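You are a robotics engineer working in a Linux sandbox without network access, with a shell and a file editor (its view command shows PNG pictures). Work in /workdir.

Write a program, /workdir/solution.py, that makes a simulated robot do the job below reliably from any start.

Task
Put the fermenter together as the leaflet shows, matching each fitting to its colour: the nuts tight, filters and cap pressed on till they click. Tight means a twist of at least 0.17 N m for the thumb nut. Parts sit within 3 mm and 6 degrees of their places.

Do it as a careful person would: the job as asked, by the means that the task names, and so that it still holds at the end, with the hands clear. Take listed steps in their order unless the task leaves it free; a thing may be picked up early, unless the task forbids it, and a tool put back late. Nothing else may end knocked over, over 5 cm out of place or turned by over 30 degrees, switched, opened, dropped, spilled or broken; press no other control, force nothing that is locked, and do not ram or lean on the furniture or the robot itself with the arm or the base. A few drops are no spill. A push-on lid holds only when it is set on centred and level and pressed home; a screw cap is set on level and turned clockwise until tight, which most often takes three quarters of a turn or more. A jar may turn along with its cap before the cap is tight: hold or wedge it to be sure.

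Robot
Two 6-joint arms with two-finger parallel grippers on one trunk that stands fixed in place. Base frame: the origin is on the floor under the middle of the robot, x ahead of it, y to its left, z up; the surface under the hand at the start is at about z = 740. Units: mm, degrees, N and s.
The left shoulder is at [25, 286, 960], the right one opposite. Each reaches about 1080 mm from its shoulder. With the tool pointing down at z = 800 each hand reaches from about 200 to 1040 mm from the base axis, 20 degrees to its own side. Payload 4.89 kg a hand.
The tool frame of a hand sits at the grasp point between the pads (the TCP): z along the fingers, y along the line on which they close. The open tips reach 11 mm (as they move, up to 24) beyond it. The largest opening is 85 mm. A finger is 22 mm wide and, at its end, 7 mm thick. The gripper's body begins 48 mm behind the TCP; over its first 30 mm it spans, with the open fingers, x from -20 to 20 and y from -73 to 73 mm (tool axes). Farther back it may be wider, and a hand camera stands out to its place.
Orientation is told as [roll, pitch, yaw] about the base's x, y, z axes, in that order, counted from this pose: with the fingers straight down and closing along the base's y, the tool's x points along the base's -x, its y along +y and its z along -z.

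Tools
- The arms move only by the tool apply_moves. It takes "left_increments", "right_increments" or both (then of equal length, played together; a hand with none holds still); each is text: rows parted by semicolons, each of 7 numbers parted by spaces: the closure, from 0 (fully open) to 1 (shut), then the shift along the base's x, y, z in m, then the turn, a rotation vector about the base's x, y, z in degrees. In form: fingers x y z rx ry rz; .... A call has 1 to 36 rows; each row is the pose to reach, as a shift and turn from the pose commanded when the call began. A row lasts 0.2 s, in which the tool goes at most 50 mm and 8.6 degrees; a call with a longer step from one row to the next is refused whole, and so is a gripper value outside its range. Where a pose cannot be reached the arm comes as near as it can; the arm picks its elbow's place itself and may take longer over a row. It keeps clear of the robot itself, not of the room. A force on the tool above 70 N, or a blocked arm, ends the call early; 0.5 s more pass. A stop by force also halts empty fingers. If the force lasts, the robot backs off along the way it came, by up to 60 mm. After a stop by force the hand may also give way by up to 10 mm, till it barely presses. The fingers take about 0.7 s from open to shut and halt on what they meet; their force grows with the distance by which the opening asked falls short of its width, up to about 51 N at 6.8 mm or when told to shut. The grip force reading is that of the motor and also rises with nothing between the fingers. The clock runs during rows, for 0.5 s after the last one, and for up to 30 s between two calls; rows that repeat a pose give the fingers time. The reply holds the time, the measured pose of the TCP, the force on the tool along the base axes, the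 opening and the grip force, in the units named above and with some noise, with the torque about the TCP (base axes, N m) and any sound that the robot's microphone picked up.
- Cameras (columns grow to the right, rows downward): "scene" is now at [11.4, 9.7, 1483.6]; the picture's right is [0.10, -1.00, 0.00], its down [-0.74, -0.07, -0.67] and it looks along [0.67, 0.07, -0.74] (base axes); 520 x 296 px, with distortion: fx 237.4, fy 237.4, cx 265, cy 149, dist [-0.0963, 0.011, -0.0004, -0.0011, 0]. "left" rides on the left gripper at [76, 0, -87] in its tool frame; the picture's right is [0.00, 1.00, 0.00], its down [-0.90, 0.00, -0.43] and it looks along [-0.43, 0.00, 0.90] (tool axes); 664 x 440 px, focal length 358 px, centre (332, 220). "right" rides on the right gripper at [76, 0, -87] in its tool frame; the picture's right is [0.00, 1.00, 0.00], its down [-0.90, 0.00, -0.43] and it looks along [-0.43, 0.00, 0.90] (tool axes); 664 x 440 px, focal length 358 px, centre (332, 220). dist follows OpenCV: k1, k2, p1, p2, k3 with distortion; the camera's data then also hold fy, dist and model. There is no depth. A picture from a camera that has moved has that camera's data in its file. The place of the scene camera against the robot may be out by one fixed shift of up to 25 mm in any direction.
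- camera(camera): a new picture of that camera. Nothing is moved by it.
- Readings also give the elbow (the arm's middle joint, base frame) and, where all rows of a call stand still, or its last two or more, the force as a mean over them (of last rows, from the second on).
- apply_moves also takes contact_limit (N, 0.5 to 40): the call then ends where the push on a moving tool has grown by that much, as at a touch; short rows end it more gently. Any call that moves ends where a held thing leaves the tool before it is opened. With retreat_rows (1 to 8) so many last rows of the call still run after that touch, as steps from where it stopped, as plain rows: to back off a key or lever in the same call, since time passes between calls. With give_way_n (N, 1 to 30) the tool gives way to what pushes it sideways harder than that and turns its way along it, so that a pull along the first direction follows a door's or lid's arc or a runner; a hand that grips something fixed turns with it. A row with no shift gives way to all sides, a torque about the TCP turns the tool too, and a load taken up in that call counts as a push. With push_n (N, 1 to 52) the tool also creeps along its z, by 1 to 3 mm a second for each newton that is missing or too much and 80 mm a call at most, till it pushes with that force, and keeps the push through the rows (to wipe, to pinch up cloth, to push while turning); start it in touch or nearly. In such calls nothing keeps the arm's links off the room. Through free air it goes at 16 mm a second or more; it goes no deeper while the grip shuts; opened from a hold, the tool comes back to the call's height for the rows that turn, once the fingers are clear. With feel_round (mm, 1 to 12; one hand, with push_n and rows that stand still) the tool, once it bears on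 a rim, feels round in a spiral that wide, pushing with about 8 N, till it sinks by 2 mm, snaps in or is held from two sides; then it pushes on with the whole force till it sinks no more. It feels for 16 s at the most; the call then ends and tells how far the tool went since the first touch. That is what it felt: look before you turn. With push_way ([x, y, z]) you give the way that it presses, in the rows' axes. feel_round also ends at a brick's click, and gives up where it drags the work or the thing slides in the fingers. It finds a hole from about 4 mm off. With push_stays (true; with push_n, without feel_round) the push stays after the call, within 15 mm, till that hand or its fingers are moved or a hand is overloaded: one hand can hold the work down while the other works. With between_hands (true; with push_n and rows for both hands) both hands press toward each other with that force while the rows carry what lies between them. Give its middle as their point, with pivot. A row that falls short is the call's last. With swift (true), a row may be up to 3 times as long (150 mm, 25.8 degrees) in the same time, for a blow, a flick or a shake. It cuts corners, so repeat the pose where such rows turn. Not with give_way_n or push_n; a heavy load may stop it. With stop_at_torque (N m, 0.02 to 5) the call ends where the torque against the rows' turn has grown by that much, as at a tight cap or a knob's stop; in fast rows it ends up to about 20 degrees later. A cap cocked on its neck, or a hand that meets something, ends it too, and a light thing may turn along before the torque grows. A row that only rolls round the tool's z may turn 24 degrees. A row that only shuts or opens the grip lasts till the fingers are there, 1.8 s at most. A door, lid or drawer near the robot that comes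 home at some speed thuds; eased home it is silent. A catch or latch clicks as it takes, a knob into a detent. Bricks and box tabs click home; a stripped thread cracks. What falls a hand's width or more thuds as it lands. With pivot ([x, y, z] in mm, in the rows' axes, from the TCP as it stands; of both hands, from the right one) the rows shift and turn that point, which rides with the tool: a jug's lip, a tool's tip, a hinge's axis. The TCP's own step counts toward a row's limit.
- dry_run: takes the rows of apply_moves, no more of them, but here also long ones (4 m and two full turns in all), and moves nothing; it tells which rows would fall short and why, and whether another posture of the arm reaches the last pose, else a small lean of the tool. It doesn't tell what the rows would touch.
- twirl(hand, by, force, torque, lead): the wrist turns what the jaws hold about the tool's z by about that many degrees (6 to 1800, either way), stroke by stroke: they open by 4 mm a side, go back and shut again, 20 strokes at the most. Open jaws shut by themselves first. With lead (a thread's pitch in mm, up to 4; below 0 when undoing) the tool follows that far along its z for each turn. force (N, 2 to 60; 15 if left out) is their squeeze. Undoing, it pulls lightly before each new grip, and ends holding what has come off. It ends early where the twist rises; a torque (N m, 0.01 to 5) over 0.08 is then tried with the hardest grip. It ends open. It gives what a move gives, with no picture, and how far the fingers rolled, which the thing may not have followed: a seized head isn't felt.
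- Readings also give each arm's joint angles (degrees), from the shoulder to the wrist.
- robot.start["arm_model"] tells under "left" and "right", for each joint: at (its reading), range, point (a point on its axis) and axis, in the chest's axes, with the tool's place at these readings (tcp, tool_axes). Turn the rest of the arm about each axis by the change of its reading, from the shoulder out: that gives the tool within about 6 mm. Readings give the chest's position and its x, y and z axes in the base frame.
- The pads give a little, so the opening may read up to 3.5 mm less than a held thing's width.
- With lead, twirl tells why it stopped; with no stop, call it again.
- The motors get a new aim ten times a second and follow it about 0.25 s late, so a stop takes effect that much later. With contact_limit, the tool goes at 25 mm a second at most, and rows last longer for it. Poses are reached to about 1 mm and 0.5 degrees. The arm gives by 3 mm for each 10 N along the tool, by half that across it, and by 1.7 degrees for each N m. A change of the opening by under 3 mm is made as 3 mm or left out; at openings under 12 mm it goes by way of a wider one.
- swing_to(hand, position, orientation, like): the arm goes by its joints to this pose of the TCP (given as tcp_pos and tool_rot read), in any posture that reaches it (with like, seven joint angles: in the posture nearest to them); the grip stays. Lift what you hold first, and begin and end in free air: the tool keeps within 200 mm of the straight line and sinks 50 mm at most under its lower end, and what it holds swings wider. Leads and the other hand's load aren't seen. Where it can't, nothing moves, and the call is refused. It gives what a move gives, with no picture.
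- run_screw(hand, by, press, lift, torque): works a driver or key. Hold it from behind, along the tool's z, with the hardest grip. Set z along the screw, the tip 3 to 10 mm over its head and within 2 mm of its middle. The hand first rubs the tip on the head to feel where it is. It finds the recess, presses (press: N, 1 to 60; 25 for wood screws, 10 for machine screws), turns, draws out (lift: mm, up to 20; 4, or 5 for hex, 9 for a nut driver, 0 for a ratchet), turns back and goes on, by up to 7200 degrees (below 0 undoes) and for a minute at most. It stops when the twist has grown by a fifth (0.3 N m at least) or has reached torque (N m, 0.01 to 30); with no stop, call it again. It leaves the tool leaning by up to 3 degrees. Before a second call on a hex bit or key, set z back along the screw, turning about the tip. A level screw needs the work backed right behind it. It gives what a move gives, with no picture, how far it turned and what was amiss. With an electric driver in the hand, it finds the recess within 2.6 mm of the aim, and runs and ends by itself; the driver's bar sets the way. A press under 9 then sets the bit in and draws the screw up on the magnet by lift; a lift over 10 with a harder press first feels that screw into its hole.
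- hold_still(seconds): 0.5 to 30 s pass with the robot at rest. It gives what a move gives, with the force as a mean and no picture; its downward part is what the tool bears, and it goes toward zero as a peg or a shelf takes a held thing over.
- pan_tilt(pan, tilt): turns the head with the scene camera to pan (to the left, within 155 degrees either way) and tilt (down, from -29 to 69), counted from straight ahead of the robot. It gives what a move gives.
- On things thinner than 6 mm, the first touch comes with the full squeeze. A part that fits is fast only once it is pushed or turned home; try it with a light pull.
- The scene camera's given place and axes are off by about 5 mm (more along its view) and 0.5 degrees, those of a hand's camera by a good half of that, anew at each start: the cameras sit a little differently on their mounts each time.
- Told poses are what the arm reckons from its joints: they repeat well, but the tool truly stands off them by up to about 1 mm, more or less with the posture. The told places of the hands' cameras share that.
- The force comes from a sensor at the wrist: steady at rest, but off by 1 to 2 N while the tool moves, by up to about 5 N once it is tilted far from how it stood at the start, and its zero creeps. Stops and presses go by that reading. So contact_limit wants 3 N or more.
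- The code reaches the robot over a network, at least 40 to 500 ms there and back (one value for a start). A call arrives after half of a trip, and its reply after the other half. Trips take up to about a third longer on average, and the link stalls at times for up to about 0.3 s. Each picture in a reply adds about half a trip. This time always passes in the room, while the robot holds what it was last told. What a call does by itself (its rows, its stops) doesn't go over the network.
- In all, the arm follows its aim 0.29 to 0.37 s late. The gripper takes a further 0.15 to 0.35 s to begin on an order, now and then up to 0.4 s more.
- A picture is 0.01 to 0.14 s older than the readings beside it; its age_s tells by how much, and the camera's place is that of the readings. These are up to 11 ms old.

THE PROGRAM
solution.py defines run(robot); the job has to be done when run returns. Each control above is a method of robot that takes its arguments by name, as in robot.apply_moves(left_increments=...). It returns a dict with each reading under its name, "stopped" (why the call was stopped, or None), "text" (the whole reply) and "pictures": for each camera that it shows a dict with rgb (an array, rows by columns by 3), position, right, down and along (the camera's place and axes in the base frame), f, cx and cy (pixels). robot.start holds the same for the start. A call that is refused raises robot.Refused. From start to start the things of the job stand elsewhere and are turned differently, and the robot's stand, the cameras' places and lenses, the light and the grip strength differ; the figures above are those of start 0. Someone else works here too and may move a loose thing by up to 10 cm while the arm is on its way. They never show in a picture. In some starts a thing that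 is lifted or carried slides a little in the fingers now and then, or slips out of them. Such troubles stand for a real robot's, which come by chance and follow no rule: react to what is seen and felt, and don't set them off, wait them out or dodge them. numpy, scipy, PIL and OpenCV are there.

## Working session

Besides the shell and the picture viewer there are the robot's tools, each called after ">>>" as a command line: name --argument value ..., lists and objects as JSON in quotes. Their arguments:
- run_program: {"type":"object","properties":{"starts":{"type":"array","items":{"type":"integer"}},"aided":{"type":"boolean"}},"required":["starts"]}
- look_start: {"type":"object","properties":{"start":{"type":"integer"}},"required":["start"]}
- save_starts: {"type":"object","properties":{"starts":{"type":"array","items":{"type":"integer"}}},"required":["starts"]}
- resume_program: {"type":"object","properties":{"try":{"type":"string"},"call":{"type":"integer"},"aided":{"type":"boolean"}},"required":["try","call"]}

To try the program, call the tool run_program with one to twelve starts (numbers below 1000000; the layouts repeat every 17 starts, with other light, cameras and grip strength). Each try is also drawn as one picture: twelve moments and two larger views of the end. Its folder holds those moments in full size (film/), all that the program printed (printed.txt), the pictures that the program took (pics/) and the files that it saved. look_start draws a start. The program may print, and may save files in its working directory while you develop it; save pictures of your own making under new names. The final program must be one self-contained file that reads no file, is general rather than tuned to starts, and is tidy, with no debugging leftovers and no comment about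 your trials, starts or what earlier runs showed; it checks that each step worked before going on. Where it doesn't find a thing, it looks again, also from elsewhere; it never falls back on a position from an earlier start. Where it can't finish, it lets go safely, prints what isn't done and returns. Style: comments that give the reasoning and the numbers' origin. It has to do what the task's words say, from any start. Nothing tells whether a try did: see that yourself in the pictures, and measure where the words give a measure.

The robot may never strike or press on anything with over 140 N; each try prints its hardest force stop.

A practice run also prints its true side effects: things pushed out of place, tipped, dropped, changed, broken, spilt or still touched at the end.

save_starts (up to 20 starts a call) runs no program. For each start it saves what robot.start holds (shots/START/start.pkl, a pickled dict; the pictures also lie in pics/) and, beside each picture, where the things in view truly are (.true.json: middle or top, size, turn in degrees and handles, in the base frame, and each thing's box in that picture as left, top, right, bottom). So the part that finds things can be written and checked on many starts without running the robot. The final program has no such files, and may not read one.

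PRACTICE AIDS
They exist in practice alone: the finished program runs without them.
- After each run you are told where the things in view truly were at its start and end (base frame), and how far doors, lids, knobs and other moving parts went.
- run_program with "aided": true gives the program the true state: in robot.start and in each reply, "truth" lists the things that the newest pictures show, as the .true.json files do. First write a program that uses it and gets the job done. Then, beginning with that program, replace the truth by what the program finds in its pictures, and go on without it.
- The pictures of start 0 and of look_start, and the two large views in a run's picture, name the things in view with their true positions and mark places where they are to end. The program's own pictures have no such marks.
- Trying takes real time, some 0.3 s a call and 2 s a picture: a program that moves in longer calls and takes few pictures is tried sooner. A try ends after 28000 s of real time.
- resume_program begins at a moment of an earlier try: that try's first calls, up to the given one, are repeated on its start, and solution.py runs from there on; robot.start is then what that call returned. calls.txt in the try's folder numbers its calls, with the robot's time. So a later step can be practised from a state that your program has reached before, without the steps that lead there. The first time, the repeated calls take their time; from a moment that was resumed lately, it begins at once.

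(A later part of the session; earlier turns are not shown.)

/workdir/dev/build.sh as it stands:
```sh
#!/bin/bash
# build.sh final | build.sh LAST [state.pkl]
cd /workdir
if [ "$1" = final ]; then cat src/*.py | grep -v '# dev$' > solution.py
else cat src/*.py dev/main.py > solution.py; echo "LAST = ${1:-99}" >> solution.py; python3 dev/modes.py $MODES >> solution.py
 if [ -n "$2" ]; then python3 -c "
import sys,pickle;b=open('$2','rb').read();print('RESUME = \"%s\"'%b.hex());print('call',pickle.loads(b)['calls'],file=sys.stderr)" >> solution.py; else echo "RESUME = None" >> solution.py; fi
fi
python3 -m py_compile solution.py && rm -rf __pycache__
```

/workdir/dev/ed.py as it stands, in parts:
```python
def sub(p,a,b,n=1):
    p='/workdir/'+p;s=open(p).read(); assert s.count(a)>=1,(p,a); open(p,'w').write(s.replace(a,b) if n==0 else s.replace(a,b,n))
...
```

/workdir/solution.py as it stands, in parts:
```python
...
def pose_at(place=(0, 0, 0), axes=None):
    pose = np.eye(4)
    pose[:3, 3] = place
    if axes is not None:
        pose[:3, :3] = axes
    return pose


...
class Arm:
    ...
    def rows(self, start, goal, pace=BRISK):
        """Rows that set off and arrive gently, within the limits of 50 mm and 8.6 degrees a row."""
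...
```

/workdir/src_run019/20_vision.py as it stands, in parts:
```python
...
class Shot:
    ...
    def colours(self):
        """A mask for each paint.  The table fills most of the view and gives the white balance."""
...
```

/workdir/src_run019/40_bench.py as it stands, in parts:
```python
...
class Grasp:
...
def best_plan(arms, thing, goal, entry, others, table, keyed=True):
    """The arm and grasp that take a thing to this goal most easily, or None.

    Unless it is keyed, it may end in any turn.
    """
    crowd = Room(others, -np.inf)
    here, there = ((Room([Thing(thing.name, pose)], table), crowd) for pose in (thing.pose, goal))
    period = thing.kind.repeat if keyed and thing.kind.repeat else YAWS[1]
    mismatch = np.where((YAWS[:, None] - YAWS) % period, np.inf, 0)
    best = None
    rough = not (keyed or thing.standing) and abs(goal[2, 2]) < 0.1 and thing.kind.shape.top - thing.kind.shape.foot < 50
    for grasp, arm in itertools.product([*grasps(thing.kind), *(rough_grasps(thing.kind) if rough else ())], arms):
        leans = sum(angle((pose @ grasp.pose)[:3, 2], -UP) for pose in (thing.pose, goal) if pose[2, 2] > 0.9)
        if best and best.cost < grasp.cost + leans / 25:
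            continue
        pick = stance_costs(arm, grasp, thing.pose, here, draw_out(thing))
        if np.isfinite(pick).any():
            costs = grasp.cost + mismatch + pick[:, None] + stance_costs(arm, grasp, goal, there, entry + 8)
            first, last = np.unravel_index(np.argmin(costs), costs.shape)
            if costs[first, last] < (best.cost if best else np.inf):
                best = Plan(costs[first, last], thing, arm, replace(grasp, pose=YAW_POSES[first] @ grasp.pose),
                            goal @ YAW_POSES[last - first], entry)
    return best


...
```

```bash
cd /workdir; cat src/60_job.py; cat dev/main.py
```

```text
# ------------------------------------------------------------------------------------ the job

ATTEMPTS = 6
SEATED = 3.0, 6.0       # mm and degrees, from the task
# By how much better a held part must match to count as having slid; each miss makes that likelier.
MARGINS = 0.13, 0.08, 0.04


class Job(Bench):
    """Takes the parts one by one to their seats."""

    def __init__(self, robot):
        super().__init__(robot)
        self.seated = {}                # the part in each step's seat
        self.last_seen = self.gaze      # where to begin looking for a part that is gone
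        self.rack_shift = np.zeros(3)   # how far the rack has been drawn aside

    # -- carrying a part

    def sight(self, thing, shot, spread):
        """Make sure that a loose part still lies as it did: someone may have moved it."""
        if (self.refit(thing, [shot], spread) < FAINT
                or not thing.standing and is_reversed(thing.kind, thing.pose, [shot])):
            raise Setback(f"the {thing.name} no longer lay as it had been seen")

    def pick(self, plan):
        thing, arm, grasp = plan.thing, plan.arm, plan.grasp
        gap = grasp.opening if thing.kind.shape.radius > 30 else WIDEST
        self.sight(thing, self.look_at(arm, thing, axes=(thing.pose @ grasp.pose)[:3, :3], gap=gap), 4)
        self.travel(arm, shifted(thing.pose @ grasp.pose, UP * APPROACH), grasp.opening)
        self.sight(thing, arm.shoot(), 1.5)
        tool = thing.pose @ grasp.pose
        if arm.feel(tool, 6) and distance(arm.pose, tool) > 2.5:
            raise Setback(f"the fingers met something on their way down to the {thing.name}")
        arm.grip(0)
        log("  gripped", arm.gap, grasp.width, arm.force, arm.pose[:3, 3] - tool[:3, 3])  # dev
        if not grasp.width - 3.5 < arm.gap < grasp.width + 2.5:     # the pads give by up to 3.5
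            width = arm.gap
            arm.grip(grasp.opening)
            raise Setback(f"the fingers closed to {width:.0f} mm on the {thing.name}")
        arm.load, arm.hold = thing, inverse(grasp.pose)

    def measure_hold(self, plan, shot, margin):
        """Fit the part between the fingers; there it may have slid, or swung about their line."""
        arm, thing = plan.arm, plan.thing
        about, expected = shot.tool @ pose_at(plan.grasp.point), shot.tool @ arm.hold
        pose, score = fit_warily(thing.kind.shape, expected, [shot], (1, 0.4, 1, 1, 1.5, 1), (5, 0.5, 5, 2, 8, 2),
                                 margin, about)
        log("  hold", round(score, 2), (inverse(about) @ pose @ inverse(expected) @ about)[:3, 3], turn_between(expected, pose) @ about[:3, :3], arm.gap, arm.force)  # dev
        show(shot, [(thing.kind.shape, pose)], f"held {thing.name} {score:4.2f}")  # dev
        if score > FAINT:
            thing.pose, arm.hold = pose, inverse(shot.tool) @ pose

    def lower(self, plan):
        """Let the held part down until something bears it; tells whether that is its seat."""
        arm, tool = plan.arm, plan.goal @ inverse(plan.arm.hold)
        if arm.feel(shifted(tool, UP * (plan.entry + 6)), 7):
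            return False
        # A part that has gone deep is in, though it may have slid in the fingers; a look settles that later.
        leeway = np.clip(plan.entry / 3, SEATED[0], 10)
        # A light touch first, then enough to slide down a chamfer, then a search for the hole.
        for limit, search, near_enough in [(7, False, SEATED[0]), (12, False, leeway)] + [(7, True, leeway)] * 2:
            if search:
                arm.play([arm.aim] * 3, push_n=6, feel_round=3, push_way=[0, 0, -1])
                log("  felt round", arm.pose[:3, 3] - tool[:3, 3])  # dev
            # The arm lags, and gives 0.5 mm for each newton, so the aim lies well under the seat.
            arm.feel(shifted(arm.aim, UP * (tool[2, 3] - arm.aim[2, 3] - 20)), limit, pace=3)
            log("  lowered", limit, arm.pose[:3, 3] - tool[:3, 3], arm.force, arm.clicked)  # dev
            if arm.pose[2, 3] - tool[2, 3] < near_enough:
                break
        return abs(arm.pose[2, 3] - tool[2, 3]) < leeway

    def take_aim(self, plan, base, margin):
        """Measure part and seat in one picture, so that the camera's errors cancel."""
        shot = plan.arm.shoot()
        self.measure_hold(plan, shot, margin)
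        if base:
            before, score = base.pose, self.follow(shot)
            if base is not self.anchor:
                score = np.fmax(score, self.refit(base, [shot], 1.0))
            if score < ABSENT:
                raise Setback("the fermenter no longer stood where it had been seen")
            plan.goal = base.pose @ inverse(before) @ plan.goal

    def slide_in(self, plan, stand):
        """Keep the glass low: it goes in between the wide pair of rods, which leave it 3 mm a side.

        Where that way isn't free, it is left to go over them.
        """
        def at(x, y):                   # 70 up, its flange and the fingers pass over the rods
            return pose_at(apply(stand.pose, (x, y, 70)), plan.goal[:3, :3]) @ inverse(arm.hold)

        arm, room = plan.arm, Room(self.things, self.table)
        x, y, _ = apply(inverse(stand.pose), plan.thing.middle)
        stations = [shifted(arm.aim, UP * (at(x, y) - arm.aim)[2, 3]), at(x, max(y, 112)), at(0, 112)]
        way = [pose for ends in zip(stations, stations[1:]) for pose in arm.way(*ends)]
        if min(map(arm.slack, stations)) < 0 or min(room.around(arm.balls(pose, arm.gap)) for pose in way) < 10:
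            return
        arm.move(*stations, pace=CARRYING)
        self.take_aim(plan, stand, MARGINS[0])
        if arm.feel(at(0, 80), 4) or arm.feel(at(0, 0), 4):
            log("  slide_in touched", apply(inverse(stand.pose), plan.thing.middle), arm.force)  # dev
            arm.move(at(0, 112), pace=GENTLE)
        else:
            log("  slid in")  # dev
            plan.entry = 17             # only the seat's collar is left

    def set_down(self, plan, base=None):
        arm = plan.arm
        for margin in MARGINS:
            self.travel(arm, arm.within_reach(shifted(plan.goal @ inverse(arm.hold), UP * (plan.entry + 45))))
            self.take_aim(plan, base, margin)
            if self.lower(plan):
                return
            arm.withdraw(max(5, (plan.goal - plan.thing.pose)[2, 3] + plan.entry + 6))
        raise Setback(f"the {plan.thing.name} did not go down into its place")

    def carry(self, plan, base=None):
        """Take a part to its goal or, failing that, back.  Afterwards it has to be found anew."""
        thing, arm = plan.thing, plan.arm
        try:
            self.pick(plan)
        finally:
            self.things.remove(thing)
            self.last_seen = thing.middle
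        back = replace(plan, goal=thing.pose, entry=draw_out(thing) - 12)
        try:
            arm.withdraw(draw_out(thing))
            if thing.name == "vessel" and base:
                self.slide_in(plan, base)
            self.set_down(plan, base)
        except Setback:
            if arm.load:
                arm.troubles.append(plan.goal @ plan.grasp.pose)
                self.put_back(back)
            raise
        finally:
            self.let_go(plan)

    def put_back(self, plan):
        arm = plan.arm
        log("put back")  # dev
        try:
            self.set_down(plan)
        except Setback:
            if arm.load:                # wherever it is now, it is not let go before something bears it
                arm.feel(shifted(arm.aim, UP * (self.table - arm.aim[2, 3])), 7)

    def let_go(self, plan):
        arm = plan.arm
        arm.load, self.last_seen = None, plan.thing.middle
        arm.move(plan.grasp.opening, arm.within_reach(shifted(arm.aim, UP * APPROACH)), pace=GENTLE)

    # -- bringing a part to its seat

    def seat(self, step):
        return self.named(step.base)[0].pose @ pose_at(step.seat, turn(step.yaw))

    def inspect(self, step, arm):
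        """Look for the step's part in its seat, from up to three sides; tells whether it sits there."""
        thing, askew = Thing(step.part, self.seat(step)), None
        self.things.append(thing)
        for yaw in (0, 70, -70):
            shot = self.look_at(arm, thing, [(yaw, -5)])
            self.follow(shot)
            thing.pose = self.seat(step)
            shape, covers = thing.kind.head, self.covers(thing)
            spin = float(thing.kind.repeat > 0)
            pose, score = fit_warily(shape, thing.pose, [shot], (1, 1, 0.8, 0, 0, spin), (3, 3, 4, 5, 5, 4 * spin),
                                     0.08, others=covers)
            offset = np.linalg.norm(apply(pose, shape.middle) - thing.middle)
            log("  inspect", thing.name, round(score, 2), apply(pose, shape.middle) - thing.middle, turn_between(thing.pose, pose))  # dev
            show(shot, [(shape, pose, covers)], f"seated {thing.name} {score:4.2f}")  # dev
            if score > FAINT and step.finish == "screw" and is_reversed(thing.kind, pose, [shot]):
                askew = thing.pose @ thing.kind.rests["upside down"]    # only a nut goes on either way up
                break
            if score > FAINT and offset < SEATED[0] and angle(pose[:3, 2], UP) < SEATED[1]:
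                thing.pose = pose_at(apply(pose, shape.middle) - shape.middle, turn(heading(pose[:3, 0])))
                thing.mounted, self.seated[step] = True, thing
                return True
            askew = pose if score > SURE and pose[2, 3] > thing.pose[2, 3] else askew
        if askew is None:
            self.things.remove(thing)
        else:
            thing.pose = askew          # it is taken again from there
        return False

    def relay(self, thing, goal, entry):
        """A plan that lays a part down where one grasp can take it on to its goal."""
        others = self.others(thing)
        for spot in self.free_spots(thing):
            options = []
            for rest in thing.kind.rests.values():
                for yaw in range(0, 360, 45) if rest[2, 2] < 0.9 else (0,) * int(rest[2, 3] == 0):
                    halfway = Thing(thing.name, pose_at((*spot, self.table), turn(yaw)) @ rest)
                    second = best_plan(self.arms, halfway, goal, entry, others, self.table)
                    first = second and best_plan(self.arms, thing, halfway.pose, 10, others, self.table, keyed=False)
                    if first:
                        options.append(replace(first, cost=first.cost + second.cost))
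            if options:
                return min(options, key=lambda plan: plan.cost)
        return None

    def make_room(self, thing):
        """Draw the rack off a part that it keeps the hand from: 40 mm in all, of the 50 allowed."""
        rack = next((rack for rack in self.named("rack") if distance(rack.pose, thing.pose) < 220), None)
        if not rack:
            raise Setback(f"no grasp takes the {thing.name} to its place")
        riders = [rack] + [other for other in self.things if other.racked]
        away = -np.sign(apply(inverse(rack.pose), thing.middle)[1]) * rack.pose[:3, 1]
        front = np.c_[apply(rack.pose, np.linspace((-135, 0, 0), (135, 0, 0), 40)) + 31 * away, np.full(40, 3)]
        room = Room([other for other in self.things if other not in riders], -np.inf)
        way = next(way for way in itertools.count(0, 2)
                   if way + self.rack_shift @ away > 39 or room.around(front + (*way * away, 0)) < 0)
        plans, rooms = [], (Room([rack], self.table), Room(self.others(rack), -np.inf))
        for arm, grasp in itertools.product(self.arms, grasps(rack.kind)):
            costs = grasp.cost + stance_costs(arm, grasp, rack.pose, rooms, APPROACH)
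            plans += [Plan(costs[k], rack, arm, replace(grasp, pose=YAW_POSES[k] @ grasp.pose), rack.pose, 0)
                      for k in np.flatnonzero((YAWS % 180 == 0) & np.isfinite(costs))]
        if way < 5 or not plans:
            raise Setback(f"the rack keeps the hand from the {thing.name}")
        plan = min(plans, key=lambda plan: plan.cost)
        log("make room", describe(plan))  # dev
        self.pick(plan)
        arm = plan.arm
        before, arm.load = arm.pose, None
        for leg, limit in ((4 * UP, 20), (way * away, 10), (-15 * UP, 10)):
            arm.feel(shifted(arm.aim, leg), limit, pace=2)
            log("  rack", (arm.pose - before)[:3, 3], arm.force, arm.gap)  # dev
        shift = (arm.pose - before)[:3, 3] * (1, 1, 0)
        self.rack_shift += shift
        for rider in riders:
            rider.pose = shifted(rider.pose, shift)
        self.let_go(plan)

    def lacking(self, name):
        return [step.part for step in STEPS if step.part == name][len(self.named(name)):]

    def mount(self, step):
        base = self.named(step.base)[0]
        for _ in range(4):
            self.search(self.lacking(step.part), self.last_seen)
            loose = [thing for thing in self.named(step.part) if not thing.mounted]
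            if not loose:               # it may have dropped right into its seat
                if self.inspect(step, self.arm_for(base.middle)):
                    return
                raise Setback(f"the {step.part} is nowhere to be seen")
            plans = [best_plan(self.arms, thing, self.seat(step), step.entry, self.others(thing), self.table)
                     for thing in loose]
            plan = min(filter(None, plans), key=lambda plan: plan.cost, default=None)
            if plan:
                log("plan", describe(plan))  # dev
                self.carry(plan, base)
                if not self.inspect(step, plan.arm):
                    break
                return
            plan = self.relay(loose[0], self.seat(step), step.entry)
            if plan:
                log("relay", describe(plan))  # dev
                self.carry(plan)
            else:
                self.make_room(loose[0])
        raise Setback(f"the {step.part} does not sit in its place")

    # -- making it fast

    def press(self, thing):
        """Press on its top until it clicks: between the pads it would slide at about 25 N."""
        if any(arm.clicked for arm in self.arms):
            return
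        arm, grasp, costs = min(stances(self.arms, presses(thing.kind), thing, self.others(thing), self.table),
                                key=lambda stance: stance[2].min(), default=(None,) * 3)
        if not arm:
            raise Setback(f"no hand has room to press on the {thing.name}")
        stance = YAW_POSES[np.argmin(costs)] @ grasp.pose
        self.travel(arm, shifted(stance, thing.pose[:3, 3] + UP * APPROACH), 0)
        self.follow(arm.shoot())
        tool = shifted(stance, thing.pose[:3, 3])
        if not arm.feel(shifted(tool, -UP * 12), 5, pace=3) or distance(arm.pose, tool) > 5:
            raise Setback(f"the fingers did not find the top of the {thing.name}")
        log("  touched", arm.side, angle(tool[:3, 2], -UP), arm.pose[:3, 3] - tool[:3, 3], arm.clicked)  # dev
        for push in (20, 30, 40, 52):   # push fits take up to 45 N
            if not arm.clicked:
                arm.play([arm.aim] * 8, push_n=push, push_way=[0, 0, -1])
                log("  pressed", push, arm.pose[:3, 3] - tool[:3, 3], arm.force, arm.gap, arm.clicked)  # dev
        arm.withdraw(APPROACH)
        if not arm.clicked:
            raise Setback(f"the {thing.name} did not click")

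    def nut_height(self, step, shot):
        """How far over the plate a nut is; it can only have moved along its rod."""
        self.follow(shot)
        nut, seat = self.seated[step], self.seat(step)
        pose, score = fit(nut.kind.shape, shifted(seat, UP * (nut.pose - seat)[2, 3]), [shot], (0.2, 0.2, 3, 0, 0, 0))
        log("  nut height", pose[2, 3] - seat[2, 3] + THREAD, pose[2, 3] - self.table, score)  # dev
        show(shot, [(nut.kind.shape, pose)], f"screwed nut {score:4.2f}")  # dev
        if not score > FAINT:
            self.things.remove(self.seated.pop(step))
            raise Setback("the nut no longer shows on its rod")
        nut.pose = pose
        return pose[2, 3] - seat[2, 3] + THREAD

    def run_down(self, step):
        """Screw a nut down to just over the plate: tightened alone, it would lever the plate up."""
        wrench = Wrench(self, self.seated[step])
        for _ in range(5):
            height = self.nut_height(step, wrench.arm.shoot())
            if height < 1.0:
                return wrench.arm.withdraw(APPROACH)
            wrench.spin(360 * (min(height, THREAD) - 0.4) / PITCH)
        wrench.spin(-360 * (max(0, THREAD - height) + 2) / PITCH)
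        self.seated.pop(step).mounted = False
        raise Setback("the nut did not run down its thread, and is set on again")

    def tighten_nuts(self):
        """Crosswise, and round again until none of them has come loose by the others."""
        for _ in range(4):
            turned = []
            for step in NUTS:
                wrench = Wrench(self, self.seated[step])
                turned.append(wrench.tighten())
                wrench.arm.withdraw(APPROACH)
            if max(turned) < 45:        # so much can go by the give of pads and wrist
                break

    # -- the whole

    def do(self, step):
        if step not in self.seated:
            self.mount(step)
        if step.finish == "click":
            self.press(self.seated[step])
        if step.finish == "screw":
            self.run_down(step)

    def persist(self, action, *arguments):
        """Try again after a setback, with a fresh look at the fermenter."""
        for attempt in range(ATTEMPTS):
            try:
                if attempt and any(thing.mounted for thing in self.things):
                    self.find_fermenter()
                return action(*arguments)
            except Setback as setback:
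                if attempt == ATTEMPTS - 1:
                    raise
                print(f"Trying again: {setback}.")
                for arm in self.arms:
                    arm.troubles.append(arm.aim)

    def complete(self, step):
        for arm in self.arms:
            arm.clicked, arm.troubles = False, []
        self.persist(self.do, step)
        if step is NUTS[-1]:
            self.persist(self.tighten_nuts)

    def clear_hands(self):
        for arm in self.arms:
            try:
                self.travel(arm, arm.home)
            except Setback as setback:
                print(f"The {arm.side} hand stays where it is: {setback}.")


def run(robot):
    job, to_do = Job(robot), list(STEPS)
    try:
        job.persist(job.survey)
        while to_do:
            job.complete(to_do[0])
            to_do.pop(0)
        print("The fermenter is put together.")
    except Setback as setback:
        print(f"Giving up: {setback}.  Not done: {', '.join(step.part for step in to_do)}.")
    job.clear_hands()


# ---- dev only
import sys, time, pickle, json, traceback
np.set_printoptions(precision=1, suppress=True, linewidth=200)
LOG = open('log.txt', 'w', buffering=1); RAW = open('raw.txt', 'w', buffering=1)
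TRUTH = open('truth.txt', 'w', buffering=1)
STATE = dict(calls=0, t=0, n=0, t0=time.time())
def log(*a):
    LOG.write(f"[{STATE['calls']} {STATE['t']:.0f}s] " + ' '.join(f'{x:.2f}' if isinstance(x, float) else str(x) for x in a) + '\n')
_print = print
def print(*a):
    log('PRINT', *a); _print(*a)
def describe(plan):
    thing = plan.thing
    f = lambda t: f"yaw {heading(-t[:3,0]):.0f} lean {np.sign(-t[2,0]) * angle(t[:3,2], -UP):.0f} slack {plan.arm.slack(t):.0f}"
    return f"{thing.name} {thing.middle} {plan.arm.side} cost {plan.cost:.1f} open {plan.grasp.opening} | {f(thing.pose @ plan.grasp.pose)} | {f(plan.goal @ plan.grasp.pose)} {plan.goal[:3,3]}"
def show(shot, items, text):
    im = np.clip(shot.image, 0, 255).astype(np.uint8)[:, :, ::-1]; px = []; cols = []
    for it in items:
        v = Outline(it[0], it[1], shot, it[2] if len(it) > 2 else ())
        if not len(v.points): continue
        v.match(it[1], 2.0); m = v.misses(it[1])
        px.append(v.pixels(it[1])); cols += [(0, 255, 0) if abs(a) < 0.7 and w > 0 else (0, 0, 255) if w > 0 else (255, 0, 255) for a, w in zip(m, v.weights)]
    if not px: return
    px = np.vstack(px)
    lo = np.maximum(px.min(0) - 20, 0).astype(int); hi = np.minimum(px.max(0) + 20, shot.size).astype(int); sc = 380 / max(hi - lo)
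    im = cv2.resize(im[lo[1]:hi[1], lo[0]:hi[0]], None, fx=sc, fy=sc, interpolation=cv2.INTER_CUBIC)
    for p, c in zip(px, cols): cv2.circle(im, tuple(int(v) for v in np.rint((p - lo + .5) * sc - .5)), 1, c, -1)
    im = im[::-1, ::-1].copy(); cv2.putText(im, f"{STATE['calls']} {text}", (2, 12), 0, .45, (0, 255, 255), 1)
    STATE['n'] += 1; name = f"o{STATE['calls']:04d}_{STATE['n']:03d}_{text[:-5].replace(' ', '_')}"
    cv2.imwrite(name + '.jpg', im)
    FITS.append((name, text, STATE.get('pic'), shot.camera, shot.tool, shot.gap, items[0][1])); pickle.dump(FITS, open('fits.pkl', 'wb'))
FITS = []
class Spy:
    def __init__(self, robot): self.robot = robot; self.start = robot.start
    def __getattr__(self, name):
        def call(**k):
            STATE['calls'] += 1
            RAW.write(f"\n#{STATE['calls']} {name} " + str({a: (f"{b.count(';') + 1} rows ..{b.split(';')[-1]}" if 'incr' in a else b) for a, b in k.items()}) + '\n')
            r = getattr(self.robot, name)(**k)
            STATE['t'] = r.get('time_s', STATE['t'])
            side = k.get('hand') or ('left' if 'left_increments' in k else 'right'); other = 'left' if side == 'right' else 'right'
            RAW.write(' | '.join(l.replace(side + '_', '') for l in r['text'].split('\n') if not l.startswith((other, 'chest', 'head', side + '_elbow', side + ' joints allow'))) + f" STOP={r['stopped']} " + str([x for x in r if x not in self.start and 'mean' not in x and 'allow' not in x]) + '\n')
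            if name == 'camera': STATE['pic'] = f"p{STATE['calls']:04d}.png"; cv2.imwrite(STATE['pic'], np.asarray(r['pictures'][k['camera']]['rgb'])[:, :, ::-1]); STATE['f'] = r['pictures'][k['camera']]['f']
            if r.get('heard') or r['stopped'] and 'asked' not in r['stopped'] or 'leant' in r['text']: log('    !!', r.get('heard'), r['stopped'])
            if r.get('truth') and name == 'camera': TRUTH.write(json.dumps([STATE['calls'], r['truth']]) + '\n')
            return r
        return call
def dump(job, k):
    pickle.dump(dict(k=k, calls=STATE['calls'], table=job.table, outline=job.outline, things=[(t.name, t.pose, t.mounted) for t in job.things], seated={STEPS.index(a): job.things.index(b) for a, b in job.seated.items()},
                     arms=[(a.told_mount, a.mount, a.aim, a.asked_gap) for a in job.arms], start={a: b for a, b in job.arms[0].robot.start.items() if a != 'pictures'}), open(f'state{k:02d}.pkl', 'wb'))
def restore(robot):
    d = pickle.loads(bytes.fromhex(RESUME)); robot.start = {**d['start'], **robot.start}; job = Job(robot); STATE['calls'] = d['calls']
    job.table, job.outline = d['table'], d['outline']
    for n, p, m in d['things']: job.things.append(Thing(n, p)); job.things[-1].mounted = m
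    job.seated = {STEPS[a]: job.things[b] for a, b in d['seated'].items()}
    for a, v in zip(job.arms, d['arms']): a.told_mount, a.mount, a.aim, a.asked_gap = v; a.play([a.aim])
    return job, d['k']
def mishap(job, step, mode):
    if mode == 'flip' and step.part in ('nut', 'cap') and step is not NUTS[1]:
        try:
            thing = [t for t in job.named(step.part) if not t.mounted][0]
            goal = pose_at((*job.free_spots(thing)[1], job.table)) @ thing.kind.rests['upside down']
            plan = job.relay(thing, goal, 10); log('MISHAP', describe(plan)); job.carry(plan); job.search([step.part], job.last_seen)
            thing = job.things[-1]; plan = best_plan(job.arms, thing, goal, 10, job.others(thing), job.table); log('MISHAP', describe(plan)); job.carry(plan)
            job.search([step.part], job.last_seen)
            for t in job.named('nut')[:-1] if step.part == 'nut' else (): t.name = 'x'
            job.lacking = lambda name: Job.lacking(job, name)[len(job.named('x')) * (name == 'nut'):]
        except Exception: log(traceback.format_exc())
        return
    for t in job.named('x'): t.name = 'nut'
    if mode == 'flip' and step.part in ('vessel', 'cage', 'gasket', 'head plate', 'stirrer'): return
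    def pick(plan):
        del job.pick; job.pick(plan); arm = plan.arm
        arm.withdraw(35 if mode == 'flip' or step.part == 'vessel' else draw_out(plan.thing) + 10)
        if mode == 'drop' and plan.thing.kind.shape.foot < 0:
            tool = shifted(arm.aim, polar(-110, heading(arm.aim[:3, 3]))); arm.move(tool, shifted(tool, -UP * 60))
        arm.load = None; arm.grip(plan.grasp.width + 20); arm.withdraw(32); raise Setback('MISHAP ' + step.part)
    job.pick = pick
def run(robot):
    robot = Spy(robot); robot.Refused = robot.robot.Refused
    try:
        if RESUME: job, first = restore(robot)
        else: job, first = Job(robot), 0; job.persist(job.survey)
        mode = MODES.get(round(robot.start['left_tcp_pos'][0] * 10)); log('mode', mode)
        for k in range(first, min(LAST, len(STEPS))):
            if mode and k in (7, 8): continue
            if mode: mishap(job, STEPS[k], mode)
            dump(job, k); log('=== step', k, STEPS[k].part, 'real', round(time.time() - STATE['t0']))
            job.complete(STEPS[k])
        dump(job, min(LAST, len(STEPS)))
        if LAST > 18:
            plate = job.anchor; arm = job.arm_for(plate.middle); t = Thing('nut', shifted(plate.pose, UP * 20))
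            for yaw in (-35, 35): job.look_at(arm, replace_radius(t), [(yaw, 40)], gap=WIDEST)
        job.clear_hands(); print('END')
    except Exception:
        log(traceback.format_exc()); _print('FAILED', traceback.format_exc()[-300:])
def replace_radius(t): t.kind = KINDS['gasket']; return t
```

```bash
cd /workdir; dev/build.sh final; awk 'length>120{print FILENAME": "FNR": "length": "$0}' solution.py; python3 -m pyflakes solution.py 2>&1 | head; grep -n "log(\|show(" solution.py; wc solution.py; cat dev/ed.py dev/modes.py; ls runs | tail -12; ls runs/021_start1021 | grep -v '^[op][0-9]' 
```

```text
solution.py: 563: 122:             wrong = sum(~self.shot.colours[colour][rows[:, k], columns[:, k]] for k, (_, colour) in enumerate(self.spots))
solution.py: 1038: 121:                 yield Grasp(pose_at((0, side * off_axis, height) - axes @ point, axes), width, point, width + play, cost)
solution.py: 1103: 121:     rough = not (keyed or thing.standing) and abs(goal[2, 2]) < 0.1 and thing.kind.shape.top - thing.kind.shape.foot < 50
python3.13: No module named pyflakes
 1880 11691 94696 solution.py
def sub(p,a,b,n=1):
    p='/workdir/'+p;s=open(p).read(); assert s.count(a)>=1,(p,a); open(p,'w').write(s.replace(a,b) if n==0 else s.replace(a,b,n))
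def between(p,a,b,new):
    p='/workdir/'+p;s=open(p).read();i=s.index(a);j=s.index(b,i) if b else len(s);open(p,'w').write(s[:i]+new+s[j:])
import pickle,sys
print('MODES =',{round(pickle.load(open(f'/workdir/shots/{a.split(":")[0]}/start.pkl','rb'))['left_tcp_pos'][0]*10):a.split(':')[1] for a in sys.argv[1:]})
020_start1
020_start12
021_start1014
021_start1015
021_start1020
021_start1021
021_start1024
021_start1025
021_start1029
021_start1030
021_start1033
021_start1036
calls.txt
film
film.png
fits.pkl
log.txt
pics
printed.txt
raw.txt
solution.py
state00.pkl
state01.pkl
state02.pkl
state03.pkl
state04.pkl
state05.pkl
state06.pkl
state07.pkl
state08.pkl
state09.pkl
state10.pkl
state11.pkl
state12.pkl
state13.pkl
state14.pkl
state15.pkl
state16.pkl
state17.pkl
state18.pkl
state19.pkl
truth.txt
```

```bash
cd /workdir/dev; cat > /tmp/e1.py <<'EOF'
from ed import *
sub('src/20_vision.py','''            wrong = sum(~self.shot.colours[colour][rows[:, k], columns[:, k]] for k, (_, colour) in enumerate(self.spots))
''','''            wrong = sum(~self.shot.colours[colour][rows[:, k], columns[:, k]]
                        for k, (_, colour) in enumerate(self.spots))
''')
sub('src/40_bench.py','''                yield Grasp(pose_at((0, side * off_axis, height) - axes @ point, axes), width, point, width + play, cost)
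''','''                pose = pose_at((0, side * off_axis, height) - axes @ point, axes)
                yield Grasp(pose, width, point, width + play, cost)
''')
sub('src/40_bench.py','''    best = None
    rough = not (keyed or thing.standing) and abs(goal[2, 2]) < 0.1 and thing.kind.shape.top - thing.kind.shape.foot < 50
''','''    best, shape = None, thing.kind.shape
    rough = not (keyed or thing.standing) and abs(goal[2, 2]) < 0.1 and shape.top - shape.foot < 50
''')
EOF
PYTHONPATH=. python3 /tmp/e1.py; cd ..; MODES="107:flip" dev/build.sh; tail -3 solution.py; cp -r src src_run022
```

```text
LAST = 99
MODES = {6024: 'flip'}
RESUME = None
```

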